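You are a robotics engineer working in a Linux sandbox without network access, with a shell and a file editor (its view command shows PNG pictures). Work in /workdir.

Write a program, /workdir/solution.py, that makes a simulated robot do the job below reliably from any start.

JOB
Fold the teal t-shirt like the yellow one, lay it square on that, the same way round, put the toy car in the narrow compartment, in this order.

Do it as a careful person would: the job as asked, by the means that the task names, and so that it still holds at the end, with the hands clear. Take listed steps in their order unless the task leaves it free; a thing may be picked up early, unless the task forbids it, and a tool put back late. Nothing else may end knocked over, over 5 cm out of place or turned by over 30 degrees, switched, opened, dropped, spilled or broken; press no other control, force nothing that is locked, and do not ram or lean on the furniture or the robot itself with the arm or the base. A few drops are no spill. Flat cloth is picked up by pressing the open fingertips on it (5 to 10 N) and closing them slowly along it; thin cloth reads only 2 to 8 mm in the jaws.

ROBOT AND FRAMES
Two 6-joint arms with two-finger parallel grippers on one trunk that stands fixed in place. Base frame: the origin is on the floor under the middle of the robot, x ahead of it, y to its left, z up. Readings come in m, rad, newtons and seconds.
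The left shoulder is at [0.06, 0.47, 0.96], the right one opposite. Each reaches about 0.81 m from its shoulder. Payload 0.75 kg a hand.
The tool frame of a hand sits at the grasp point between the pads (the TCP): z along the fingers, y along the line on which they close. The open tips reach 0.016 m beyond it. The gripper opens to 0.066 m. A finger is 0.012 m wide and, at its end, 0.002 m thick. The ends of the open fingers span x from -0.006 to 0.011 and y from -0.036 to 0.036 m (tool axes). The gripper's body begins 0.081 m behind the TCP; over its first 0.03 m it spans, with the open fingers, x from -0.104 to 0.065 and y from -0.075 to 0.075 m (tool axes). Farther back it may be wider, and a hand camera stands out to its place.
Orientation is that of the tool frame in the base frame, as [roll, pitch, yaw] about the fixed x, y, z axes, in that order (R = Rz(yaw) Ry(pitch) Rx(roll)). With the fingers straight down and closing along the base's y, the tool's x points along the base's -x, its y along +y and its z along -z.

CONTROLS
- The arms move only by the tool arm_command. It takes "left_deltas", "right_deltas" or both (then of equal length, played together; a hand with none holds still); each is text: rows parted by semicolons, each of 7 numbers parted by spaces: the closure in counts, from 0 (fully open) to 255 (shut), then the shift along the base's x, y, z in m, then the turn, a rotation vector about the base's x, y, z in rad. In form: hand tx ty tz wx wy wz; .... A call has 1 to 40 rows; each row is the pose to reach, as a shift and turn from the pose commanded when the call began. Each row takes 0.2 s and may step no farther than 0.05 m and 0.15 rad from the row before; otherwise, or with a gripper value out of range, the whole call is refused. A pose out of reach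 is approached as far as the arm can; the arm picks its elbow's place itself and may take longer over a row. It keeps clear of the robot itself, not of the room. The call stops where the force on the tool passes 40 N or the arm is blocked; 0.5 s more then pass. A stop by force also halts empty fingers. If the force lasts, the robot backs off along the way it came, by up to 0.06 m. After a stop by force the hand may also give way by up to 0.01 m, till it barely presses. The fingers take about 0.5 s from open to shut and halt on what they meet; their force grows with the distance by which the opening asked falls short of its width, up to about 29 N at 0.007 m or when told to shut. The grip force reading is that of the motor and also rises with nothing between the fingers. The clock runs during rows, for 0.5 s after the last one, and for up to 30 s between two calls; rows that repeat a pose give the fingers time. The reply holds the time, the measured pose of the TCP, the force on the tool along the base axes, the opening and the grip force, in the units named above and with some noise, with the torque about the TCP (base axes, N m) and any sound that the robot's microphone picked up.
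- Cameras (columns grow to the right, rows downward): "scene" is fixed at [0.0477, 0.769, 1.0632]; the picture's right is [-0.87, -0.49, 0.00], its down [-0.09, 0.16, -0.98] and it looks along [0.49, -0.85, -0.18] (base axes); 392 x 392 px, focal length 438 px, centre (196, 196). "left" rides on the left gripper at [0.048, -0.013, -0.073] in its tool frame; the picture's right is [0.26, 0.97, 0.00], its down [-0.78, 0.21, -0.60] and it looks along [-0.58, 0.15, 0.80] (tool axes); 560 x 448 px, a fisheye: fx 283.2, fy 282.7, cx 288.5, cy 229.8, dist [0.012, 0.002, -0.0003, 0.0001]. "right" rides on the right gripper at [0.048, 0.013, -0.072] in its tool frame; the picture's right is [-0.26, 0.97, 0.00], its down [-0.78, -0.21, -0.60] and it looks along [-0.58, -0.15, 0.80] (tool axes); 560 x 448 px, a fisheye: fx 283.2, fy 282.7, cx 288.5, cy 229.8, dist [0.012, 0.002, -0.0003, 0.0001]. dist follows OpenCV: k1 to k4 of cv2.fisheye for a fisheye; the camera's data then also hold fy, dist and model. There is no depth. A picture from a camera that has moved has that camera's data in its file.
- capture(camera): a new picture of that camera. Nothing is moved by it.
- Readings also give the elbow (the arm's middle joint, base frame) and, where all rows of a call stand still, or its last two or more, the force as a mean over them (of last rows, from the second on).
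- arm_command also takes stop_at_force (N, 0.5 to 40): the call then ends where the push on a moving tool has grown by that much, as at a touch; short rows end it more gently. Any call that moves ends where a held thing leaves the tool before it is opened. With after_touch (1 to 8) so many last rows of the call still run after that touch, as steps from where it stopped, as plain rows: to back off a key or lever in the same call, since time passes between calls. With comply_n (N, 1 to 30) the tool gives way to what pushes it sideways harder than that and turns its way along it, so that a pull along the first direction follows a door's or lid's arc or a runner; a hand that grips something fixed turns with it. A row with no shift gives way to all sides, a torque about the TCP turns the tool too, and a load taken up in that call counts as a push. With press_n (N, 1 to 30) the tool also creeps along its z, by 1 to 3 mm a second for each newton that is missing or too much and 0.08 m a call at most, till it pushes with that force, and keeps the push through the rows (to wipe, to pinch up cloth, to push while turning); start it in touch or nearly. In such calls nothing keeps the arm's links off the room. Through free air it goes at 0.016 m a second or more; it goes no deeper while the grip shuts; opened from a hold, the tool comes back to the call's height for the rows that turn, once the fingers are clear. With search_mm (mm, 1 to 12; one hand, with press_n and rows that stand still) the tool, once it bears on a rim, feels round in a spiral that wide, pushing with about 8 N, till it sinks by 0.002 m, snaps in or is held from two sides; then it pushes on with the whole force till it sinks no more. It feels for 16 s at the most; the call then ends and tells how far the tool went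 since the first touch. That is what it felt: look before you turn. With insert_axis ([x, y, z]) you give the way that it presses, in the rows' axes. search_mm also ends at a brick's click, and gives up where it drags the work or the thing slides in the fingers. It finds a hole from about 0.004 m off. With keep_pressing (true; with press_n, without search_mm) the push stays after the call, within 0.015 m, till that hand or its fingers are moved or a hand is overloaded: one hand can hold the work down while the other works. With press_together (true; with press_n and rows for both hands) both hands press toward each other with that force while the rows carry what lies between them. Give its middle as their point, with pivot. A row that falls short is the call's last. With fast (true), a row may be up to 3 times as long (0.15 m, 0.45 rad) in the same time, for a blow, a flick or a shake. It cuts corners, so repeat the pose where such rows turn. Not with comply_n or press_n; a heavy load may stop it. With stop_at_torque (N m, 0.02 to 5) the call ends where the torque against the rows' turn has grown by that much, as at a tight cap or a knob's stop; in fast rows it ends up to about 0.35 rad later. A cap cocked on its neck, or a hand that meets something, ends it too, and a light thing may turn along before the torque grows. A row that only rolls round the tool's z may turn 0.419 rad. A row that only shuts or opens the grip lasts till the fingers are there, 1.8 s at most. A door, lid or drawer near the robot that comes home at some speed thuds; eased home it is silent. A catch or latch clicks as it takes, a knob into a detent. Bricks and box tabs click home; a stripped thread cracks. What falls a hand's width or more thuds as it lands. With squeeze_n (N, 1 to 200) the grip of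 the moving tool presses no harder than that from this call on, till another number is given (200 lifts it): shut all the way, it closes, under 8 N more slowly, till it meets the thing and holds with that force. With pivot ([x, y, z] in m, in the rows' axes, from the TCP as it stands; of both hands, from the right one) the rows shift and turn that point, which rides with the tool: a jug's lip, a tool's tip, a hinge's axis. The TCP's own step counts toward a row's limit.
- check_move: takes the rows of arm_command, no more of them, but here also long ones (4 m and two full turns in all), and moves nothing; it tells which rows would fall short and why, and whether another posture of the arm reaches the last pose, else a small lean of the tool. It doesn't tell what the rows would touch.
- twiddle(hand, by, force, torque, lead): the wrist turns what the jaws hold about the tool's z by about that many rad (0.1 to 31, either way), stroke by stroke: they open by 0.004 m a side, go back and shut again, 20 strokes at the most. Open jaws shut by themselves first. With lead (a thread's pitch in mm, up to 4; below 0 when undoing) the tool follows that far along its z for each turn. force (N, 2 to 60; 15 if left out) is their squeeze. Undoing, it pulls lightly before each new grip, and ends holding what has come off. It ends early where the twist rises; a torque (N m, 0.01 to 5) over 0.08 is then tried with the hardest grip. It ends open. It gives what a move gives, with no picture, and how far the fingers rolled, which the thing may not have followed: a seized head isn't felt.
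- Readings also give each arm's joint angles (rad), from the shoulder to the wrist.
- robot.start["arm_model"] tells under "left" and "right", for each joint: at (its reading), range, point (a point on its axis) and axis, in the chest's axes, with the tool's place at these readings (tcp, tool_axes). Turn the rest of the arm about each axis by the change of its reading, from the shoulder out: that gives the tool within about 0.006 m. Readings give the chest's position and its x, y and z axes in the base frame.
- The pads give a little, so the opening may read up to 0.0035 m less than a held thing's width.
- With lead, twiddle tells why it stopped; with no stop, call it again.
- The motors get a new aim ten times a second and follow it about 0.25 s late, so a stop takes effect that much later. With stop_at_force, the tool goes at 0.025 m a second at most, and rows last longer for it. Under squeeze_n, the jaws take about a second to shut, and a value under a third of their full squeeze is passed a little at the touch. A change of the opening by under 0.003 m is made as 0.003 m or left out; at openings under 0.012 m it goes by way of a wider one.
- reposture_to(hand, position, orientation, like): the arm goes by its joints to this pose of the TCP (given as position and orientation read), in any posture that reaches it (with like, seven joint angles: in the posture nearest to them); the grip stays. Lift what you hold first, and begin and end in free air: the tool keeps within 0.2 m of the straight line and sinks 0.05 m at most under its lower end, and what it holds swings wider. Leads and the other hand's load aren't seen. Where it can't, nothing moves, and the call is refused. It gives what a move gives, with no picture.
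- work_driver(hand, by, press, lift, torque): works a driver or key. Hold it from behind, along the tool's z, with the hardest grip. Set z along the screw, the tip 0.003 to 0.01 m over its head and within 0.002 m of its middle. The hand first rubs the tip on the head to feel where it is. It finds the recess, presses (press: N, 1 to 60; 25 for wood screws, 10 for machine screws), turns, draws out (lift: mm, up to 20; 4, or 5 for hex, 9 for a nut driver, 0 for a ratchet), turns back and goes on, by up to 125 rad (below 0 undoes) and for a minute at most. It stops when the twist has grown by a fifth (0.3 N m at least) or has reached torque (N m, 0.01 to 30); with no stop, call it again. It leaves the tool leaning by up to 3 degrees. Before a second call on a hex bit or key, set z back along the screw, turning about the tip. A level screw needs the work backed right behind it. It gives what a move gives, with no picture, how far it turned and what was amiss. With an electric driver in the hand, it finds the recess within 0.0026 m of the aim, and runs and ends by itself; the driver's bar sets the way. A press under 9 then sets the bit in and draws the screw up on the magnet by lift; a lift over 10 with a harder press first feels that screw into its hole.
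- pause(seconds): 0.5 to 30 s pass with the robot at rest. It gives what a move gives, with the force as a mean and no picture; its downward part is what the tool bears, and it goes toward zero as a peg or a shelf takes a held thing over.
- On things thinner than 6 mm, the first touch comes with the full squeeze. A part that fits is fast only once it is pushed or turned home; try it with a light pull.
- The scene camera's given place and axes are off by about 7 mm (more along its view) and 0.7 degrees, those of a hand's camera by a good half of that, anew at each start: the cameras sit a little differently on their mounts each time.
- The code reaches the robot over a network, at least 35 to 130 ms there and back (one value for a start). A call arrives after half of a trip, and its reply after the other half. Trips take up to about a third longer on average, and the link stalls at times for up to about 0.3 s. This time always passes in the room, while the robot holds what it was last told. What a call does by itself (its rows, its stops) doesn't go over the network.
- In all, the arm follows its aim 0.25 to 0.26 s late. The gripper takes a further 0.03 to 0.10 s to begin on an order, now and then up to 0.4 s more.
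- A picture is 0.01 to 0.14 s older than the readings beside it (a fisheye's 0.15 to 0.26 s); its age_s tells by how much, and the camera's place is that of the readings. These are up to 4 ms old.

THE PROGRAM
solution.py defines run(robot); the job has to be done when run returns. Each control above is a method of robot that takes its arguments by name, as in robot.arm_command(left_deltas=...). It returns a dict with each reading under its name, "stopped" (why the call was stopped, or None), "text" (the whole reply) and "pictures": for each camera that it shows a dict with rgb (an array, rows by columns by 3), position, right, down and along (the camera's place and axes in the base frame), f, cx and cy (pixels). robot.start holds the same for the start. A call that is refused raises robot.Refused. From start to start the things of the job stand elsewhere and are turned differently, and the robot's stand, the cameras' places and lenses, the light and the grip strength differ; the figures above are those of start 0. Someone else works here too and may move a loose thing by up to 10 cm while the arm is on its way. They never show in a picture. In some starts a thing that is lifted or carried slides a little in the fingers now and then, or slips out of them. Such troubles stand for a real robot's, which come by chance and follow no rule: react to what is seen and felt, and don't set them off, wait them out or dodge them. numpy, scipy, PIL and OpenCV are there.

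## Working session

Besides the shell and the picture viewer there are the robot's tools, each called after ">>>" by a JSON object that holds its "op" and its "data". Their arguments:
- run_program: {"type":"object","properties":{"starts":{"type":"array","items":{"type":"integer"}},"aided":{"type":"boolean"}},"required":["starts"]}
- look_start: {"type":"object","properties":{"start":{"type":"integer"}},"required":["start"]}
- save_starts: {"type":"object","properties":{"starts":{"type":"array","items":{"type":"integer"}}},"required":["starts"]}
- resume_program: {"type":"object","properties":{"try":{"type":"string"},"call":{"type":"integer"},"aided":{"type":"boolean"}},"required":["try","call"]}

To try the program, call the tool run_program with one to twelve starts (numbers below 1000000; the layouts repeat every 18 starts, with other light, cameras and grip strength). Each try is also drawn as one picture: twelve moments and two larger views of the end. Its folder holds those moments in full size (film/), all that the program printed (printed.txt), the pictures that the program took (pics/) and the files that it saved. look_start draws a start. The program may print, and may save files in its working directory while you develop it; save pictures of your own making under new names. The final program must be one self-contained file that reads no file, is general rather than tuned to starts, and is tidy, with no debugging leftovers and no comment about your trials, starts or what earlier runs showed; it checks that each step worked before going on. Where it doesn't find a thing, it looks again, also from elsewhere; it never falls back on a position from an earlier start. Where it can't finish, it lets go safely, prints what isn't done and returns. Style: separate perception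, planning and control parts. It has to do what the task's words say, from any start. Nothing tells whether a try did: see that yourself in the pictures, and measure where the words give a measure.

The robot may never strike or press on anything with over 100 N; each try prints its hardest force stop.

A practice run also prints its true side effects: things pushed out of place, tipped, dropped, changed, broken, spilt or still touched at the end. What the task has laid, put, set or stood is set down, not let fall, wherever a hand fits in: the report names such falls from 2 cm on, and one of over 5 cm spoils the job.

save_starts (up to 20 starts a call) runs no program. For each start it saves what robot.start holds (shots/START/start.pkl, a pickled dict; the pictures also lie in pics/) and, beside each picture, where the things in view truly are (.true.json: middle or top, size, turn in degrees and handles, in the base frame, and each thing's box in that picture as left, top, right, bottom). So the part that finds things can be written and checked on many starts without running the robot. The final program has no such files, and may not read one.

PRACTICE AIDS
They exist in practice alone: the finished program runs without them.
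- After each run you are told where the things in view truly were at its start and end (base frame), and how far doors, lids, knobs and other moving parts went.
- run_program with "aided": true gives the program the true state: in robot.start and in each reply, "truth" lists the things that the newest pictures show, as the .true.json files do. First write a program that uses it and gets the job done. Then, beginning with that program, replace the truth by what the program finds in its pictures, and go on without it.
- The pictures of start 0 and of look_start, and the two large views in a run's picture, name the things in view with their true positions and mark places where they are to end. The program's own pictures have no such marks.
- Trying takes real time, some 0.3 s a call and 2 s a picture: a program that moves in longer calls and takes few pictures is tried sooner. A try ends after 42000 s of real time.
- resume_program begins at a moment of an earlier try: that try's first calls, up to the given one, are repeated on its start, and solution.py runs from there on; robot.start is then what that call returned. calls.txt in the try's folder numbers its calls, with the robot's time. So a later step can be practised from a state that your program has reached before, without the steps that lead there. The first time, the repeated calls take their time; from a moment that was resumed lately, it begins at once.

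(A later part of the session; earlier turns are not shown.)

```bash
cd /workdir; cat src/c_planning.py
```

```text
# =====================================================================================
# Planning: poses
# =====================================================================================

HAND_HULL = np.array([(0.065, 0.0, -0.09), (0.0, 0.06, -0.06), (0.0, -0.06, -0.06), (-0.115, 0.0, -0.125),
                      *itertools.product((-0.022, 0.022), (-0.075, 0.075), (-0.097, -0.115))])
CAMERA_PLACE, CLEAR_SIGHT = np.array([0.048, 0.0, -0.089]), np.array([-0.22, 0.0, 1.0])     # in the tool's axes
GOOD_MARGIN = 0.15
MOST_LEAN = rad(49)     # leaning farther sideways, a hand would lie on the table
NEAREST_X = 0.265       # the hands keep this far from the trunk
SIDES = {"left": 1, "right": -1}
PARKED = {"left": Pose(np.array([0.33, 0.42, 1.05]), tool_axes(0.0)),
          "right": Pose(np.array([0.3, -0.25, 1.0]), tool_axes(rad(30)))}
REST = {h: Pose(np.array([0.36, 0.3 * side, 1.08]), FINGERS_DOWN) for h, side in SIDES.items()}


def raised(pose, height):
    return Pose(pose.tip + UP * height, pose.R)


def backed(pose, distance):
    return Pose(pose.tip - pose.R[:, 2] * distance, pose.R)


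def opened(pose, opening):
    """Where the hand must be for its lower finger to stay in place as it opens by so much."""
    return Pose(pose.tip + pose.R[:, 1] * np.sign(pose.R[2, 1]) * opening / 2, pose.R)


def yaw_of(pose):
    return heading(-perp(pose.R[:2, 1]))


def nearer_way_round(yaw, direction):
    """The yaw or its opposite, whichever is nearer to the direction."""
    return direction + wrap(2 * (yaw - direction)) / 2


def reaching(arm, tip, yaw, toward=None, least=0.0):
    """The pose at `tip` that leans least, toward the arm's bearing unless told otherwise."""
    tip = np.asarray(tip, float)
    toward = arm.bearing(tip) if toward is None else toward
    most = 50 + 400 * np.clip(tip[2] - TABLE_Z - 0.04, 0, 0.15)
    poses = [Pose(tip, tool_axes(yaw, lean, toward)) for lean in np.arange(least, rad(most), rad(2))]
    return max(poses, key=lambda pose: min(arm.margin(pose), GOOD_MARGIN))


def sidelong(arm, tip, yaw, toward, lean=rad(40)):
    """A pose that leans this way, or as nearly so as the arm's reach allows."""
    sense = np.sign(wrap(arm.bearing(tip) - toward))
    poses = [Pose(tip, tool_axes(yaw, min(lean + swing / 2, lean + rad(9), MOST_LEAN), toward + sense * swing))
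             for swing in rad(np.arange(0, 50, 2))]
    return max(poses, key=lambda pose: min(arm.margin(pose), 0.1))


def pinching(arm, place, yaw, height=0.0):
    """The pose for a pinch: it leans only so that both fingertips stay level."""
    toward = nearer_way_round(yaw, arm.bearing(place))
    R = reaching(arm, above(place, height - 0.012), yaw, toward).R
    return Pose(above(place, height) + 0.006 * np.clip(R[2, 0] / 0.15, -1, 1) * R[:, 0], R)


def scooping(arm, scoop, depth, height, opening):
    """A pose leaning over an edge, its lower fingertip at that depth within the edge and that height."""
    toward = nearer_way_round(scoop.yaw + np.pi / 2, heading(scoop.inward))
    farthest = above(scoop.edge + scoop.inward * (scoop.depth + 0.028), 0.015)
    R = sidelong(arm, farthest, scoop.yaw, toward, MOST_LEAN).R
    return opened(Pose(above(scoop.edge + scoop.inward * depth, height), R), opening)


def viewing(arm, target, height, yaw):
    """A pose whose camera sees the target from that height, clear of the fingers."""
    poses = []
    for lean in rad(sorted(range(-20, 50, 2), key=abs)):
        R = tool_axes(yaw, lean, arm.bearing(target))
        sight = R @ CLEAR_SIGHT
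        poses.append(Pose(above(target, 0.0) + sight * height / sight[2] - R @ CAMERA_PLACE, R))
    return max(poses, key=lambda pose: min(arm.margin(pose), GOOD_MARGIN, arm.radius(pose.tip) - 0.1,
                                           GOOD_MARGIN + pose.tip[0] - NEAREST_X))


def survey_poses(shift):
    """Poses of both hands whose pictures, taken together, show the table from many sides."""
    plan = [((0.36, 0.30, 1.12), 0, 0, 0), ((0.44, 0.42, 1.05), 60, 0, 0), ((0.42, 0.38, 1.0), 20, 25, -90),
            ((0.40, 0.25, 1.0), -20, 25, 90), ((0.34, 0.2, 0.92), -10, 0, 0), ((0.42, 0.26, 1.10), -80, 0, 0),
            ((0.56, 0.25, 1.08), -150, 22, -25), ((0.52, 0.22, 1.05), -30, 15, -25)]
    return [{h: Pose((np.array(tip) + shift) * [1, side, 1], tool_axes(rad(yaw * side), rad(lean), rad(toward * side)))
             for h, side in SIDES.items()} for tip, yaw, lean, toward in plan]


# =====================================================================================
# Planning: unfolding and folding
# =====================================================================================

Bench = namedtuple("Bench", "near right left")      # the part of the table where the shirt is folded
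STRIP_WIDTH, STRIP_LENGTH = 0.161, 0.385
HANGING_END_Z, HANGING_LENGTH, LEVEL_REACH = 0.93, 0.41, 0.725
EASY_LAY_X, FARTHEST_LAY_X = 0.352, 0.395       # where the shirt may lie for the left hand to reach its shoulder
FIRST_CREASE, NEAR_THE_SLEEVE, STRETCH = (0.09, 0.351), (0.115, 0.339), 0.008
COLLAR_CREEP = 0.005        # the second fold draws the collar this much toward it


def bench_on(table):
    return Bench(table.near, min(-0.05, table.left - 0.39), table.left)


def ways_through(arms, legs, yaws):
    """Poses for both hands; a leg gives each hand's x, y, height and, unless it is the usual one, yaw."""
    return {h: [reaching(arms[h], above(leg[i][:2], leg[i][2]), (*leg[i], yaws[i])[3]) for leg in legs]
            for i, h in enumerate(HANDS)}


def corner_to_lift(arm, shirt, bench, direction, attempt):
    """The corner to lift the shirt by: a sleeve's, else a sharp one that lies in this direction or near the arm."""
    def usable(corner):
        return (arm.margin(raised(corner_pinch(arm, corner, 0.012), -0.015)) > 0.03
                and corner.place[0] > bench.near + 0.005 and bench.right - 0.03 < corner.place[1] < bench.left)

    def rank(corner):
        remoteness = arm.radius(corner.place) if direction is None else -corner.place @ along(direction)
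        return remoteness + (corner.sharpness < rad(60))

    choice = list(filter(usable, open_sleeves(shirt) + sorted(shirt.corners(), key=rank)))
    return choice[attempt % len(choice)] if choice else None


def corner_pinch(arm, corner, depth):
    """A pinch whose hand faces the cloth, so that this hangs with its upper face to the right once it is lifted."""
    place = corner.place + depth * corner.inward
    turn = wrap(heading(corner.inward) - arm.bearing(place))
    return pinching(arm, place, arm.bearing(place) + np.clip(turn, -rad(135), rad(135)))


def hanging_place(bench):
    return np.array([max(bench.near + 0.14, 0.42), bench.right + 0.17])


def holding_up(arm, place):
    return reaching(arm, np.append(place, HANGING_END_Z + HANGING_LENGTH), arm.bearing(place), least=rad(60))


def hoisting(arm, start, bench):
    place = hanging_place(bench)
    halfway = reaching(arm, np.append((start.tip[:2] + place) / 2, 1.1), arm.bearing(place), least=rad(30))
    return [raised(start, 0.04), halfway, holding_up(arm, place)]


def round_the_hanging_end(arm, place):
    """Three poses on an arc round the hanging shirt's end, looking at it."""
    ways = arm.bearing(place) + rad([45, 0, -40])
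    return [Pose(np.append(place + [0, -0.03] - along(way) * 0.18, HANGING_END_Z + 0.04), tool_axes(way, rad(lean)))
            for way, lean in zip(ways, (65, 42, 65))]


def end_to_take(ends):
    """The lowest end; far ones seem lower than they are."""
    return min(ends, key=lambda end: end[2] + 0.2 * end[1])


def within_level_reach(arm, place, end):
    """Where the shirt, now hanging at this place, must hang for the level hand to reach its end."""
    return np.array([place[0], max(place[1] + LEVEL_REACH - 0.035 - arm.radius(end), 0.0)])


def free_approach(arm, place, end, ends, attempt):
    """By how much the hand's way to the end is swung off the arm's bearing, so as to pass the other ends."""
    def room(swing):
        passed = end[:2] - 0.07 * along(arm.bearing(place) + swing)
        return min(0.06, *(dist(other[:2], passed) for other in ends))

    return max(rad([35, -35] if attempt % 3 == 2 else [-35, 35]), key=room)


def taking_the_end(arm, end, direction, depth):
    """A nearly level approach to the hanging end."""
    poses = [Pose(end, tool_axes(direction, rad(lean))) for lean in (78, 70, 62, 54)]
    return max(([backed(pose, distance) for distance in (0.06, 0.02, -depth)] for pose in poses),
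               key=lambda way: min(0.05, *map(arm.margin, way)))


def diagonal_lay(arms, bench, span, farthest):
    """Stretch the shirt between the hands, then lay it down while drawing it toward the robot."""
    x = min(bench.near + 0.05, farthest)
    y = min(bench.right + 0.05, bench.left - max(span, 0.41))
    start = hanging_place(bench)[0] + 0.03
    legs = [((start, y + 0.03 + 0.73 * span, 0.26 + 0.58 * span), (start, y + 0.03, 0.26))]
    legs += [((x + ahead, y + span - 0.02, height), (x + ahead, y, height))
             for ahead, height in ((0.23, 0.335), (0.275, 0.305), (0.195, 0.215), (0.035, 0.06), (0.0, 0.02))]
    return ways_through(arms, legs, rad([-45, 60]))


def setting_down(arm, start, bench):
    """A way that lays cloth, which hangs from one hand, down on the bench."""
    out = along(arm.bearing(hanging_place(bench)))
    place = arm.shoulder[:2] + min(arm.radius(hanging_place(bench)), 0.7) * out
    legs = [((2 * start.tip[:2] + place) / 3, 0.38), (place, 0.42), (place + 0.07 * out, 0.27),
            (place - 0.07 * out, 0.03)]
    return [reaching(arm, above(*leg), arm.bearing(place)) for leg in legs]


def shoulder_pinch(arm, shirt, lie, depth):
    """A pinch that closes along the shoulder seam, and so takes both layers.

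    If the front is up it is where the first fold is to run, else where the sleeve will leave the print in sight."""
    outward = perp(unit(lie.table(SHOULDER) - lie.table(COLLAR[0])))
    place = shirt.nearest(lie.table(NEAR_THE_SLEEVE if shirt.star is None else FIRST_CREASE))
    return pinching(arm, place - depth * outward, heading(outward))


def curtain_lay(arms, bench, held):
    """Lift the shirt by a shoulder and a hem corner and lay it out flat, the held side folded over.

    Gives both hands' ways, and the right hand's further way that turns the hem corner over."""
    left, right = held["left"].tip, held["right"].tip
    x, y, span = max(bench.near + 0.04, 0.29), bench.right + 0.012, dist(left[:2], right[:2]) + STRETCH
    far, yaws = min(x + 0.44, 0.795), rad([60, 65])
    yaw = yaw_of(held["left"])
    legs = [((left[0] - 0.01, left[1], 0.05, yaw), (right[0] + 0.005, right[1] + 0.003, 0.04)),
            ((x + 0.2, y + span - 0.02, 0.26, (yaw + yaws[0]) / 2), (x + 0.08, y, 0.24))]
    for x_left, up_left, x_right, up_right in (
            (far - 0.16, 0.385, far - 0.24, 0.37), (far, 0.368, far - 0.10, 0.345), (x + 0.37, 0.31, x + 0.315, 0.28),
            (x + 0.28, 0.245, x + 0.255, 0.21), (x + 0.15, 0.14, x + 0.13, 0.125),
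            (x + 0.02, 0.035, x - 0.005, 0.045), (x, 0.018, x - 0.03, 0.025)):
        apart = np.sqrt(span ** 2 - (x_left - x_right) ** 2 - (up_left - up_right) ** 2)
        legs.append(((x_left, y + apart, up_left), (x_right, y, up_right)))
    turning = [reaching(arms["right"], above((x + ahead, y), height), yaws[1])
               for ahead, height in ((-0.025, 0.042), (0.0, 0.046), (0.02, 0.034), (0.032, 0.017))]
    return ways_through(arms, legs, yaws), turning


def hem_pinch(arm, corner, depth):
    return pinching(arm, corner.place + depth * corner.inward, heading(corner.inward) - np.pi / 2)


def sleeve_pinch(arm, shirt, lie, depth):
    """A pinch on the sleeve's upper edge near its tip, with the wrist wound up for turning it over."""
    outward = unit(lie.table(SLEEVE_TIP) - lie.table(SHOULDER))
    place = shirt.nearest(lie.table(SLEEVE_TIP) - 0.03 * outward) - depth * perp(outward)
    return pinching(arm, place, min(heading(outward) + np.pi, arm.bearing(place) + rad(160)))


def side_fold(arms, lie, held, crease):
    """Fold the open side over at the crease; the left hand rolls so that the sleeve turns over with it."""
    left, right = (lie.pattern(held[h].tip) for h in HANDS)
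    sleeve, hem = left[0] - crease - COLLAR_CREEP, max(right[0] - crease, 0.043)
    yaws = [yaw_of(held[h]) % (2 * np.pi) for h in HANDS]
    ways = {h: [] for h in HANDS}
    for out, up, up_hem, rolled in ((0.97, 0.2, 0.015, 0.0), (0.6, 0.65, 0.035, 0.25), (0.05, 0.98, 0.048, 0.5),
                                    (-0.4, 0.88, 0.045, 0.75), (-0.75, 0.55, 0.033, 0.95), (-0.97, 0.2, 0.018, 1.0)):
        yaw = yaws[0] + rolled * (lie.angle + rad(30) - yaws[0])
        tip = above(lie.table((left[0] - sleeve + out * sleeve, left[1])), up * sleeve)
        ways["left"].append(sidelong(arms["left"], tip, yaw, lie.angle - np.pi / 2, rad(35)) if rolled
                            else Pose(tip, held["left"].R))
        tip = above(lie.table((right[0] - hem + out * hem, right[1])), up_hem)
        ways["right"].append(reaching(arms["right"], tip, yaws[1]))
    return ways


def strip_swing(arm, bench, strip):
    """Draw the strip round by its hem end, on an arc, till the collar points to the robot."""
    radius, start, end = 0.205, strip.yaw - np.pi, rad(-10)
    first = strip.at((0.085 - strip.size[0] / 2 + radius, 0))
    last = np.array([min(bench.near + 0.311, 0.655), 0.12]) - radius * along(end)
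    poses = []
    for share in np.linspace(0, 1, 9):
        angle, pivot = start + share * (end - start), first + min(share / 0.375, 1) * (last - first)
        poses.append(pinching(arm, pivot + radius * along(angle), angle, 0.005))
    return poses


PACKET_Y, FLIP_SPREAD = 0.123, 0.006
FLIP_HOLD, CARRY_HOLD = 0.068, 0.078    # how far from the collar the hands hold for the last fold, and for carrying
CARRY_TIPS = {"left": 0.051, "right": 0.04}         # how near the middle the fingertips go for carrying
SQUARELY = {"left": 0.0, "right": 0.0}
ASLANT = {"left": rad(10), "right": rad(-30)}       # yaws that keep the hands' bodies away from the box

Scoop = namedtuple("Scoop", "edge inward depth yaw")    # how a finger goes under the cloth


def side_scoops(block, edges, slants):
    return {h: Scoop(edge, along(block.yaw - side * np.pi / 2), 0.022, block.yaw + slants[h])
            for (h, side), edge in zip(SIDES.items(), edges)}


def flip_scoops(shirt, strip):
    return side_scoops(strip, shirt.sides(strip, FLIP_HOLD - strip.size[0] / 2), SQUARELY)


def carry_scoops(shirt, packet):
    """Scoops so deep that they get the packet's narrower lower half, too."""
    edges = shirt.sides(packet, packet.size[0] / 2 - CARRY_HOLD)
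    return {h: scoop._replace(depth=max(scoop.depth, dist(*edges) / 2 - CARRY_TIPS[h]))
            for h, scoop in side_scoops(packet, edges, ASLANT).items()}


def collar_flip(arms, bench, strip, held):
    """Draw the strip back, then roll its collar half over the hem half, low, so that the sides stay folded."""
    left, right = (held[h].tip[:2] for h in HANDS)
    start = strip._replace(centre=(left + right) / 2)
    back = strip._replace(centre=np.array([max(bench.near - 0.1, NEAREST_X), PACKET_Y]), yaw=0.0)
    half, end = dist(left, right) / 2 + FLIP_SPREAD, 2 * (PACKET_SIZE[0] - FLIP_HOLD)
    legs = [(start, 0.0, 0.02, 0), (back, 0.015, 0.025, 0), (back, 0.0, 0.06, 45), (back, 0.01, 0.075, 85),
            (back, 0.05, 0.085, 120), (back, end - 0.01, 0.085, 135), (back, end, 0.055, 146),
            (back, end - 0.003, 0.03, 150)]
    return abreast(arms, half, legs, SQUARELY)


def abreast(arms, half, legs, slants):
    """Ways for hands that hold both sides; a leg gives a block, how far ahead in it, the height and the roll."""
    return {h: [sidelong(arms[h], above(block.at((ahead, side * half)), height),
                         block.yaw + slants[h] + side * rad(roll), block.yaw + slants[h] - side * np.pi / 2)
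                for block, ahead, height, roll in legs] for h, side in SIDES.items()}


def carrying(arms, packet, held, widths, pile):
    """Carry the packet onto the pile; its hanging fold is drawn over the divider, which pulls it straight.

    In being taken up, the packet has slid toward the hand whose jaws hold more of it."""
    left, right = (held[h].tip[:2] for h in HANDS)
    hold, top = packet.local((left + right) / 2), pile.top - TABLE_Z
    slid = np.clip(0.003 + 3 * (widths["left"] - widths["right"]), -0.008, 0.016)
    start, end = packet._replace(centre=packet.at(hold)), pile._replace(centre=pile.at(hold - (0, slid)))
    legs = [(start, 0.0, 0.04, 0), (start, -0.025, 0.11, -10), (start, -0.03, 0.19, -15), (end, -0.09, 0.19, -15),
            (end, -0.08, top + 0.1, -15), (end, -0.04, top + 0.068, -15), (end, -0.003, top + 0.046, -12),
            (end, 0.018, top + 0.034, -5), (end, 0.015, top + 0.024, 0)]
    return abreast(arms, dist(left, right) / 2 + 0.003, legs, ASLANT)


def fetching_pinch(arm, shirt, direction, box, floor_at):
    """A pinch on a stray shirt: within its outline, toward a direction, within reach and clear of the box's walls."""
    plan = Plan(TABLE_Z, shirt.outline.min(0) - 0.01, shirt.outline.max(0) + 0.01)
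    depth = ndimage.distance_transform_edt(plan.filled(shirt.outline)) * plan.cell
    places = plan.points[..., :2]
    toward = along(np.pi if direction is None else direction)
    worth = (np.minimum(np.minimum(depth, 0.02), np.abs(box.distance(places)) - 0.015)
             + 0.1 * places @ toward - 0.3 * np.maximum(arm.radius(places), 0.58))
    place = places[np.unravel_index(np.argmax(np.where(depth > 0, worth, -1)), worth.shape)]
    return pinching(arm, place, arm.bearing(place), floor_at(place))


# =====================================================================================
# Planning: the box and the car
# =====================================================================================

def wall_grip(arm, box, height, twist=0.0):
    """A pose astride the box's end wall."""
    return reaching(arm, above(box.at((-box.size[0] / 2, 0)), height), box.yaw + twist + np.pi / 2)


def wall_twist(box, place):
    """The wall gives in the grip, so a box that is turned on the spot needs the hand to turn farther."""
    on_the_spot = dist(box.centre, place.centre) < 0.04
    return np.clip(2 * wrap(place.yaw - box.yaw), -rad(5), rad(5)) * on_the_spot


def scooping_hull(arm, scoop):
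    """The points of a scooping hand that come lower than the box's rim."""
    poses = [scooping(arm, scoop, depth, 0.0, FULL_OPENING) for depth in (-0.016, 0.02)]
    points = np.concatenate([pose.tip + HAND_HULL @ pose.R.T for pose in poses])
    return points[points[:, 2] < TABLE_Z + BOX_HEIGHT + 0.005]


def box_for_laying(arms, bench, room, box, pile, scoops):
    """Where the box must stand for both hands to reach the pile, with room to take up the packet."""
    hand = scooping_hull(arms["right"], scoops["right"])

    def worth(place):
        left_side, end_wall = pile.carried(box, place).at((0.045, 0.07)), place.at((-box.size[0] / 2, 0))
        return min(0.735 - arms["left"].radius(left_side), place.distance(hand).min() - 0.005,
                   room.at(place.outline()).min() + 0.005, end_wall[0] - NEAREST_X + 0.025,
                   place.centre[0] - bench.near - 0.045)

    best = max((box._replace(centre=np.array([x, y]), yaw=yaw) for yaw in rad([5, 10, 15, 20])
                for x in np.arange(0.39, 0.47, 0.005) for y in np.arange(-0.26, -0.18, 0.005)), key=worth)
    return box if worth(box) > min(worth(best) - 0.01, 0.0) else best


def box_off_the_bench(bench, box):
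    """Where the box leaves the bench free: where it stands, if it does so there."""
    outline = box.outline()
    if outline[outline[:, 0] < bench.near + 0.36, 1].max(initial=-1.0) < bench.right - 0.07:
        return box
    return box._replace(centre=np.array([max(box.centre[0], bench.near + 0.3), bench.right - 0.08 - box.size[1] / 2]),
                        yaw=0.0)


def passing(*stops):
    """The blocks that the box fills on its way from stop to stop."""
    return [a._replace(centre=a.centre + share * (b.centre - a.centre), yaw=a.yaw + share * wrap(b.yaw - a.yaw))
            for a, b in zip(stops, stops[1:]) for share in np.linspace(0, 1, 6)]


def folding_space(bench):
    return Block(np.array([bench.near + 0.25, (bench.left + bench.right - 0.04) / 2]), 0.0,
                 np.array([0.6, bench.left - bench.right + 0.04]), TABLE_Z)


def scooping_space(arms, packet, scoops):
    """The packet, and the space that the hands need beside it."""
    return [packet] + [block_around(np.r_[scooping_hull(arms[h], scoops[h])[:, :2], [scoops[h][0]]], TABLE_Z)
                       for h in HANDS]


CAR_GRIP = 0.019        # the fingertips' height over the car's underside
FINGER_ROOM = 0.052     # what the open fingers need on each side of the car's middle
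CAR_CLEARANCE, CAR_REACH = 0.015, 0.66


def free_place(bench, room, needed, car, cost):
    """The car at a roomy place off the blocks that are needed; `cost` ranks equally roomy places."""
    def clearance(places):
        return np.min([block.distance(places) for block in needed]
                      + [room.at(places) - 0.012, places[:, 0] - bench.near, bench.left - places[:, 1] - 0.02], 0)

    places = room.plan.points[..., :2].reshape(-1, 2)
    place = places[np.argmax(np.minimum(clearance(places), 0.06) - cost(places))]
    return max((car._replace(centre=place, yaw=yaw) for yaw in rad([90, 120, 60, 30, 150, 0])),
               key=lambda parked: min(clearance(parked.outline()).min(), 0.03))


def parking_place(arms, bench, room, box, needed, car):
    """Where the car can wait: near it, never against the box and, if may be, within the right hand's reach."""
    def cost(places):
        left, right = (np.abs(arms[h].radius(places) - 0.39) < 0.17 for h in HANDS)
        return (0.02 * np.linalg.norm(places - car.centre, axis=1) + np.where(right, 0, np.where(left, 0.015, 1))
                + (box.distance(places) < FINGER_ROOM))

    return free_place(bench, room, needed, car, cost)


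def handover_place(arms, bench, room, needed, car):
    """Where one hand can leave the car for the other; only the left one may have to lean there."""
    left, right = (arms[h].radius for h in HANDS)
    car = free_place(bench, room, needed, car, lambda places: 0.4 * np.maximum(left(places) - 0.05, right(places)))
    return car._replace(yaw=arms["left"].bearing(car.centre))


def box_off_the_car(room, box, car):
    """Where the box leaves the fingers room beside the car: where it stands, if it does so there."""
    fingers = car.at(list(itertools.product((-0.022, 0.0, 0.022), (-FINGER_ROOM, FINGER_ROOM))))
    if box.distance(fingers).min() > -0.004 or box.distance(car.centre) < 0:
        return box
    places = [box._replace(centre=box.centre + 0.04 * along(way)) for way in box.yaw + rad(np.arange(0, 360, 45))]
    return max(places, key=lambda place: place.distance(fingers).min() + 2 * min(room.at(place.outline()).min(), 0.01))


def car_grip(arm, car):
    """A pose astride the middle of the car's body."""
    return reaching(arm, np.append(car.centre, car.top - CAR_HEIGHT + CAR_GRIP),
                    nearer_way_round(car.yaw, arm.bearing(car.centre) + rad(20)))


def car_way(arm, obstacles, car, goal):
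    """Carry the car low, and lift it only over what stands in its way."""
    start, end = car_grip(arm, car), car_grip(arm, goal)
    poses = [between(start, end, share) for share in np.linspace(0, 1, 31)]
    low = min(start.tip[2], end.tip[2])
    heights = np.array([max([low] + [block.top + CAR_GRIP for block in obstacles if block.distance(pose.tip) < 0.055])
                        for pose in poses])
    over = np.nonzero(heights > low)[0]
    first, last = (max(over[0] - 1, 0), min(over[-1] + 1, 30)) if len(over) else (0, 30)
    legs = [(0, heights[0]), (first, heights[0]), (first, heights.max()), (last, heights.max()), (last, heights[-1]),
            (30, heights[-1])]
    return [Pose(np.append(poses[i].tip[:2], z + CAR_CLEARANCE), poses[i].R) for i, z in dict.fromkeys(legs)]
```

```bash
cd /workdir; cat src/d_control.py
```

```text
# =====================================================================================
# Control: moving
# =====================================================================================

ROW_SHIFT, ROW_TURN, ROWS_PER_CALL = 0.048, 0.145, 40
SHUT, EMPTY_WIDTH, TWO_LAYERS, BOTH_HALVES = 0.0, 0.0007, 0.0016, 0.005


def rows_needed(a, b, shift=ROW_SHIFT, turn=ROW_TURN):
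    travel = max(dist(a.tip, b.tip), dist(tcp(a), tcp(b)))
    return int(max(np.ceil(travel / shift), np.ceil(np.linalg.norm(rotvec(b.R @ a.R.T)) / turn), 1))


def tcp(pose):
    return pose.tip - TIP * pose.R[:, 2]


def row_text(origin, rows):
    lines = []
    for pose, opening in rows:
        closure = int(round(255 * np.clip(1 - opening / FULL_OPENING, 0, 1)))
        change = np.r_[tcp(pose) - tcp(origin), rotvec(pose.R @ origin.R.T)]
        lines.append(f"{closure} " + " ".join(f"{x:.5f}" for x in change))
    return "; ".join(lines)


def early_end(reply):
    """Why a call ended before its last row was done, or None."""
    return reply["stopped"] or next((line for line in reply["text"].splitlines() if "out of reach" in line), None)


def listed(ways):
    return {h: [way] if isinstance(way, Pose) else list(way) for h, way in ways.items()}


class Body:
    """Moves the hands in true coordinates, and keeps the newest readings."""

    def __init__(self, robot):
        self.robot = robot
        chest = np.array(robot.start["chest position"])
        self.arms = {h: Arm(robot.start["arm_model"][h], chest) for h in HANDS}
        self.take(robot.start)
        self.opening = {h: FULL_OPENING for h in HANDS}
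        self.holding = {h: False for h in HANDS}
        self.sent, self.aim, self.lag, self.adrift = {}, {}, {}, True
        for hand in HANDS:
            self.restart(hand)

    def take(self, reply):
        self.read, self.width = {}, {}
        for hand in HANDS:
            R = Rotation.from_euler("xyz", reply[hand + "_orientation"]).as_matrix()
            self.read[hand] = Pose(np.array(reply[hand + "_position"]) + TIP * R[:, 2], R)
            self.width[hand] = reply[hand + "_width"]

    def restart(self, hand):
        """Go on from the measured pose, which is roughly the robot's command after a stop."""
        self.sent[hand], self.aim[hand] = self.read[hand], self.pose(hand)
        self.lag[hand], self.adrift = np.zeros(6), True

    def rest(self):
        """Send both hands to their resting poses, which makes the commanded poses known exactly."""
        for hand, pose in REST.items():
            self.take(self.robot.reposture_to(
                hand=hand, position=tcp(pose).tolist(), like=np.insert(self.arms[hand].inverse(pose), 2, 0).tolist(),
                orientation=Rotation.from_matrix(pose.R).as_euler("xyz").tolist()))
            self.restart(hand)
            self.sent[hand] = pose
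        self.adrift = False

    def pose(self, hand):
        return self.arms[hand].true_pose(self.read[hand])

    def held(self):
        """Where the fingertips truly are, with the axes that they were sent to."""
        return {h: Pose(self.pose(h).tip, self.aim[h].R) for h in HANDS}

    def look(self, *hands, wait=0.5):
        """Pictures from these hands' cameras, once all has come to rest."""
        self.take(self.robot.pause(seconds=wait))
        self.check_holds()
        return [View(self.robot.capture(camera=h)["pictures"][h], self.arms[h], self.read[h]) for h in hands]

    def commands(self, hand, path):
        """The poses to command for a true path: joint errors, friction and limits are allowed for."""
        arm, lag, poses = self.arms[hand], self.lag[hand], []
        before = arm.inverse(self.aim[hand])
        for pose in path:
            q = arm.inverse(pose)
            lifting = np.array([0.004, 0.0042 * abs(arm.gravity_torque(q)[1]), 0.014, 0.004, 0.005, 0.005])
            lowering = np.array([0.004, 0.0, 0.002, 0.004, 0.003, 0.005])
            lag = np.clip(lag + 4 * (q - before), -lifting, lowering)
            command = np.clip(q - arm.joint_error(q) + lag, *(arm.limits + [0.02, -0.02]).T)
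            poses.append((arm.forward(command), lag))
            before = q
        return poses

    def play(self, paths, openings=None):
        """Run equally long true paths, one for each hand named, with one opening or one for each pose."""
        count = max(map(len, paths.values()), default=0)
        done, stops = 0, 0
        while done < count:
            commands = {h: self.commands(h, paths[h][done:]) for h in paths}
            rows, index, last = {h: [] for h in paths}, [], dict(self.sent)
            for i in range(count - done):
                parts = max(rows_needed(last[h], commands[h][i][0]) for h in paths)
                if index and len(index) + parts > ROWS_PER_CALL:
                    break
                for h in paths:
                    opening = self.opening[h] if openings is None else np.broadcast_to(openings, count)[done + i]
                    rows[h] += [(between(last[h], commands[h][i][0], (k + 1) / parts), opening) for k in range(parts)]
                    last[h] = commands[h][i][0]
                index += [i] * parts
            reply = self.robot.arm_command(**{h + "_deltas": row_text(self.sent[h], rows[h]) for h in paths})
            self.take(reply)
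            trouble = early_end(reply)
            row = re.search(r"row (\d+)", trouble or "")
            row = min(int(row[1]), len(index)) - 1 if row else -1
            for h in paths:
                self.sent[h], self.lag[h] = commands[h][index[row]]
                self.aim[h], self.opening[h] = paths[h][done + index[row]], rows[h][row][1]
                if reply["stopped"] or h in (trouble or ""):
                    self.restart(h)
            self.check_holds(trouble if "left the tool" in (trouble or "") else "")
            done, stops = done + index[row] + 1, stops + bool(trouble)
            if stops > 2 or "force" in (trouble or ""):
                raise Failure("an arm is held up: " + trouble)

    def check_holds(self, slip=""):
        lost = [h for h in HANDS if self.holding[h] and (self.width[h] < EMPTY_WIDTH or h + " hand" in slip)]
        for hand in lost:
            self.holding[hand] = False
        if lost:
            raise Failure(f"the {' and the '.join(lost)} hand lost its hold")

    def check_reach(self, hand, pose):
        if self.arms[hand].margin(pose) < -0.05:
            raise Failure(f"the {hand} arm does not reach {np.round(pose.tip, 2)}")

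    def lines(self, starts, ways, step, turn):
        """Paths along straight lines through the poses, the hands going leg by leg together."""
        paths, at = {h: [] for h in ways}, dict(starts)
        for leg in zip(*ways.values()):
            ends = dict(zip(ways, leg))
            for h, end in ends.items():
                self.check_reach(h, end)
            count = max(rows_needed(at[h], ends[h], step, turn) for h in ways)
            for h in ways:
                paths[h] += [between(at[h], ends[h], (i + 1) / count) for i in range(count)]
            at.update(ends)
        return paths

    def move(self, step=0.028, turn=0.1, opening=None, **ways):
        """Move the hands named along straight lines through their poses."""
        self.play(self.lines(self.aim, listed(ways), step, turn), opening)

    def travel(self, opening=None, step=0.025, **ways):
        """Move the hands named to their first poses by turning each joint evenly, then on along lines."""
        ways, spans, count = listed(ways), {}, 1
        for h, (end, *_) in ways.items():
            self.check_reach(h, end)
            spans[h] = self.arms[h].inverse(self.aim[h]), self.arms[h].inverse(end)
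            coarse = [self.arms[h].forward(q) for q in np.linspace(*spans[h], 7)]
            count = max(count, *(rows_needed(a, b, 0.04 / 6, 0.125 / 6) for a, b in zip(coarse, coarse[1:])))
        onward = self.lines({h: way[0] for h, way in ways.items()}, {h: way[1:] for h, way in ways.items()}, step, 0.1)
        paths = {h: [self.arms[h].forward(q) for q in np.linspace(*spans[h], count + 1)[1:]] + onward[h] for h in ways}
        self.play(paths, opening)

    def set_opening(self, hands, opening, rows=1):
        """Open or shut the fingers where they are."""
        ramp = np.linspace(max((self.opening[h] for h in hands), default=0), opening, rows + 1)[1:]
        self.holding.update({h: False for h in hands})
        self.play({h: [raised(self.aim[h], 0.0002 * (i % 2 - 1)) for i in range(rows + 1)] for h in hands},
                  [*ramp, opening])
        self.holding.update({h: opening == SHUT and self.width[h] > EMPTY_WIDTH for h in hands})


# =====================================================================================
# Control: taking hold and letting go
# =====================================================================================

class Hands(Body):
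    """The ways in which the hands take hold of things."""

    def make_room_for(self, hand):
        """Park the other hand, unless it holds something."""
        other = HANDS[1 - HANDS.index(hand)]
        if not self.holding[other] and dist(self.aim[other].tip, PARKED[other].tip) > 0.01:
            self.travel(FULL_OPENING, **{other: PARKED[other]})

    def pressing(self, hand, pose, force):
        """The pose to aim at for the soft arm to press at `pose` with about this force."""
        return raised(pose, -force * self.arms[hand].radius(pose.tip) ** 2 / 310)

    def corrected(self, hand, pose):
        """The pose to aim at for the hand to get to `pose`, given how far it is off its aim now."""
        return Pose(pose.tip - self.pose(hand).tip + self.aim[hand].tip, pose.R)

    def pinch(self, hand, plan, opening=0.024, least=EMPTY_WIDTH):
        """Pinch up flat cloth, if may be to the `least` thickness; plan(extra) is so much farther from its edge."""
        arm = self.arms[hand]
        for extra, wanted in ((0.0, least), (0.004, least), (0.009, EMPTY_WIDTH)):
            pose = plan(extra)
            self.travel(opening + 2 * extra, **{hand: [raised(pose, 0.075 if extra else 0.12), raised(pose, 0.025)]})
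            creep = np.append(along(arm.bearing(pose.tip)) * 0.02 * max(arm.radius(pose.tip) - 0.4, 0), -0.002)
            self.move(0.009, **{hand: self.pressing(hand, self.corrected(hand, Pose(pose.tip - creep, pose.R)), 7)})
            self.set_opening([hand], SHUT, 5)
            if self.width[hand] > wanted:
                return
            self.release([hand], opening, 0.05)
        raise Failure("the cloth was not caught")

    def scoop(self, scoops, opening, wanted=EMPTY_WIDTH):
        """Slide the lower fingers under the cloth's edges and shut; a hand that gets less than wanted goes deeper.

        Gives how thick the cloth was that each hand got at first."""
        table, widths = {h: 0.0 for h in HANDS}, [*np.linspace(opening, SHUT, 6), SHUT, SHUT, SHUT]

        def pose(hand, depth, height, width=opening):
            return scooping(self.arms[hand], scoops[hand], depth, table[hand] + height, width)

        def shutting(hand, deeper=0.0):
            return [pose(hand, scoops[hand].depth + deeper, 0.0016 + 0.0007 * i, w) for i, w in enumerate(widths)]

        self.travel(opening, **{h: [pose(h, -0.02, 0.14), pose(h, -0.018, 0.03)] for h in HANDS})
        self.move(0.006, **{h: pose(h, -0.014, -0.002) for h in HANDS})
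        table = {h: self.pose(h).tip[2] - pose(h, 0.0, 0.0).tip[2] for h in HANDS}
        if self.adrift or max(table.values()) > 0.015:
            raise Failure("a hand has come down on something")
        self.move(0.01, **{h: [pose(h, -0.014, 0.0), shutting(h)[0]] for h in HANDS})
        self.play({h: shutting(h)[2:] for h in HANDS}, widths[1:-1])
        first = dict(self.width)
        thin = [h for h in HANDS if first[h] < wanted and self.arms[h].margin(shutting(h, 0.012)[0]) > -0.02]
        if thin:
            self.play({h: shutting(h)[4::-1] for h in thin}, widths[4::-1])
            self.move(0.01, **{h: shutting(h, 0.012)[0] for h in thin})
            self.play({h: shutting(h, 0.012)[2:] for h in thin}, widths[1:-1])
        if min(self.width.values()) < EMPTY_WIDTH:
            self.withdraw(0.03)
            raise Failure("the cloth's edge was not caught")
        self.holding.update({h: True for h in HANDS})
        return first

    def grip_body(self, hand, pose, width):
        """Shut on a thing's body, higher up if wider parts are in the way; gives by how much higher."""
        for higher in (0.0, 0.004, 0.008):
            self.move(0.02, opening=0.056, **{hand: raised(pose, 0.04)})
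            self.move(0.015, **{hand: self.corrected(hand, raised(pose, higher))})
            self.set_opening([hand], SHUT, 3)
            caught = self.width[hand] / width
            if 0.75 < caught < (1.4 if higher < 0.008 else 1.9):
                return higher
            self.set_opening([hand], 0.056)
            if caught <= 0.75:
                break
        raise Failure("the thing was not caught by its body")

    def drag(self, hand, poses):
        """Draw cloth along under the open fingertips."""
        self.travel(FULL_OPENING, **{hand: [raised(poses[0], 0.12), raised(poses[0], 0.04)]})
        self.move(0.015, **{hand: self.pressing(hand, poses[0], 4)})
        self.move(0.02, 0.07, **{hand: [self.pressing(hand, pose, 4) for pose in poses[1:]]})
        self.move(**{hand: raised(poses[-1], 0.1)})

    def release(self, hands, opening=0.025, up=0.1):
        self.set_opening(hands, opening)
        poses = {h: raised(self.aim[h], up) for h in hands}
        self.move(**{h: pose if self.arms[h].margin(pose) > 0.05 else reaching(self.arms[h], pose.tip, yaw_of(pose))
                     for h, pose in poses.items()})

    def withdraw(self, opening):
        """Open both hands, the lower fingers staying where they are, and draw them out from under the cloth."""
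        widths = [*np.linspace(max(self.width.values()), opening, 5)[1:], opening]
        self.holding.update({h: False for h in HANDS})
        self.play({h: [opened(self.aim[h], width - self.width[h]) for width in widths] for h in HANDS}, widths)
        self.move(0.018, **{h: [backed(self.aim[h], 0.06), raised(backed(self.aim[h], 0.06), 0.08)] for h in HANDS})
```

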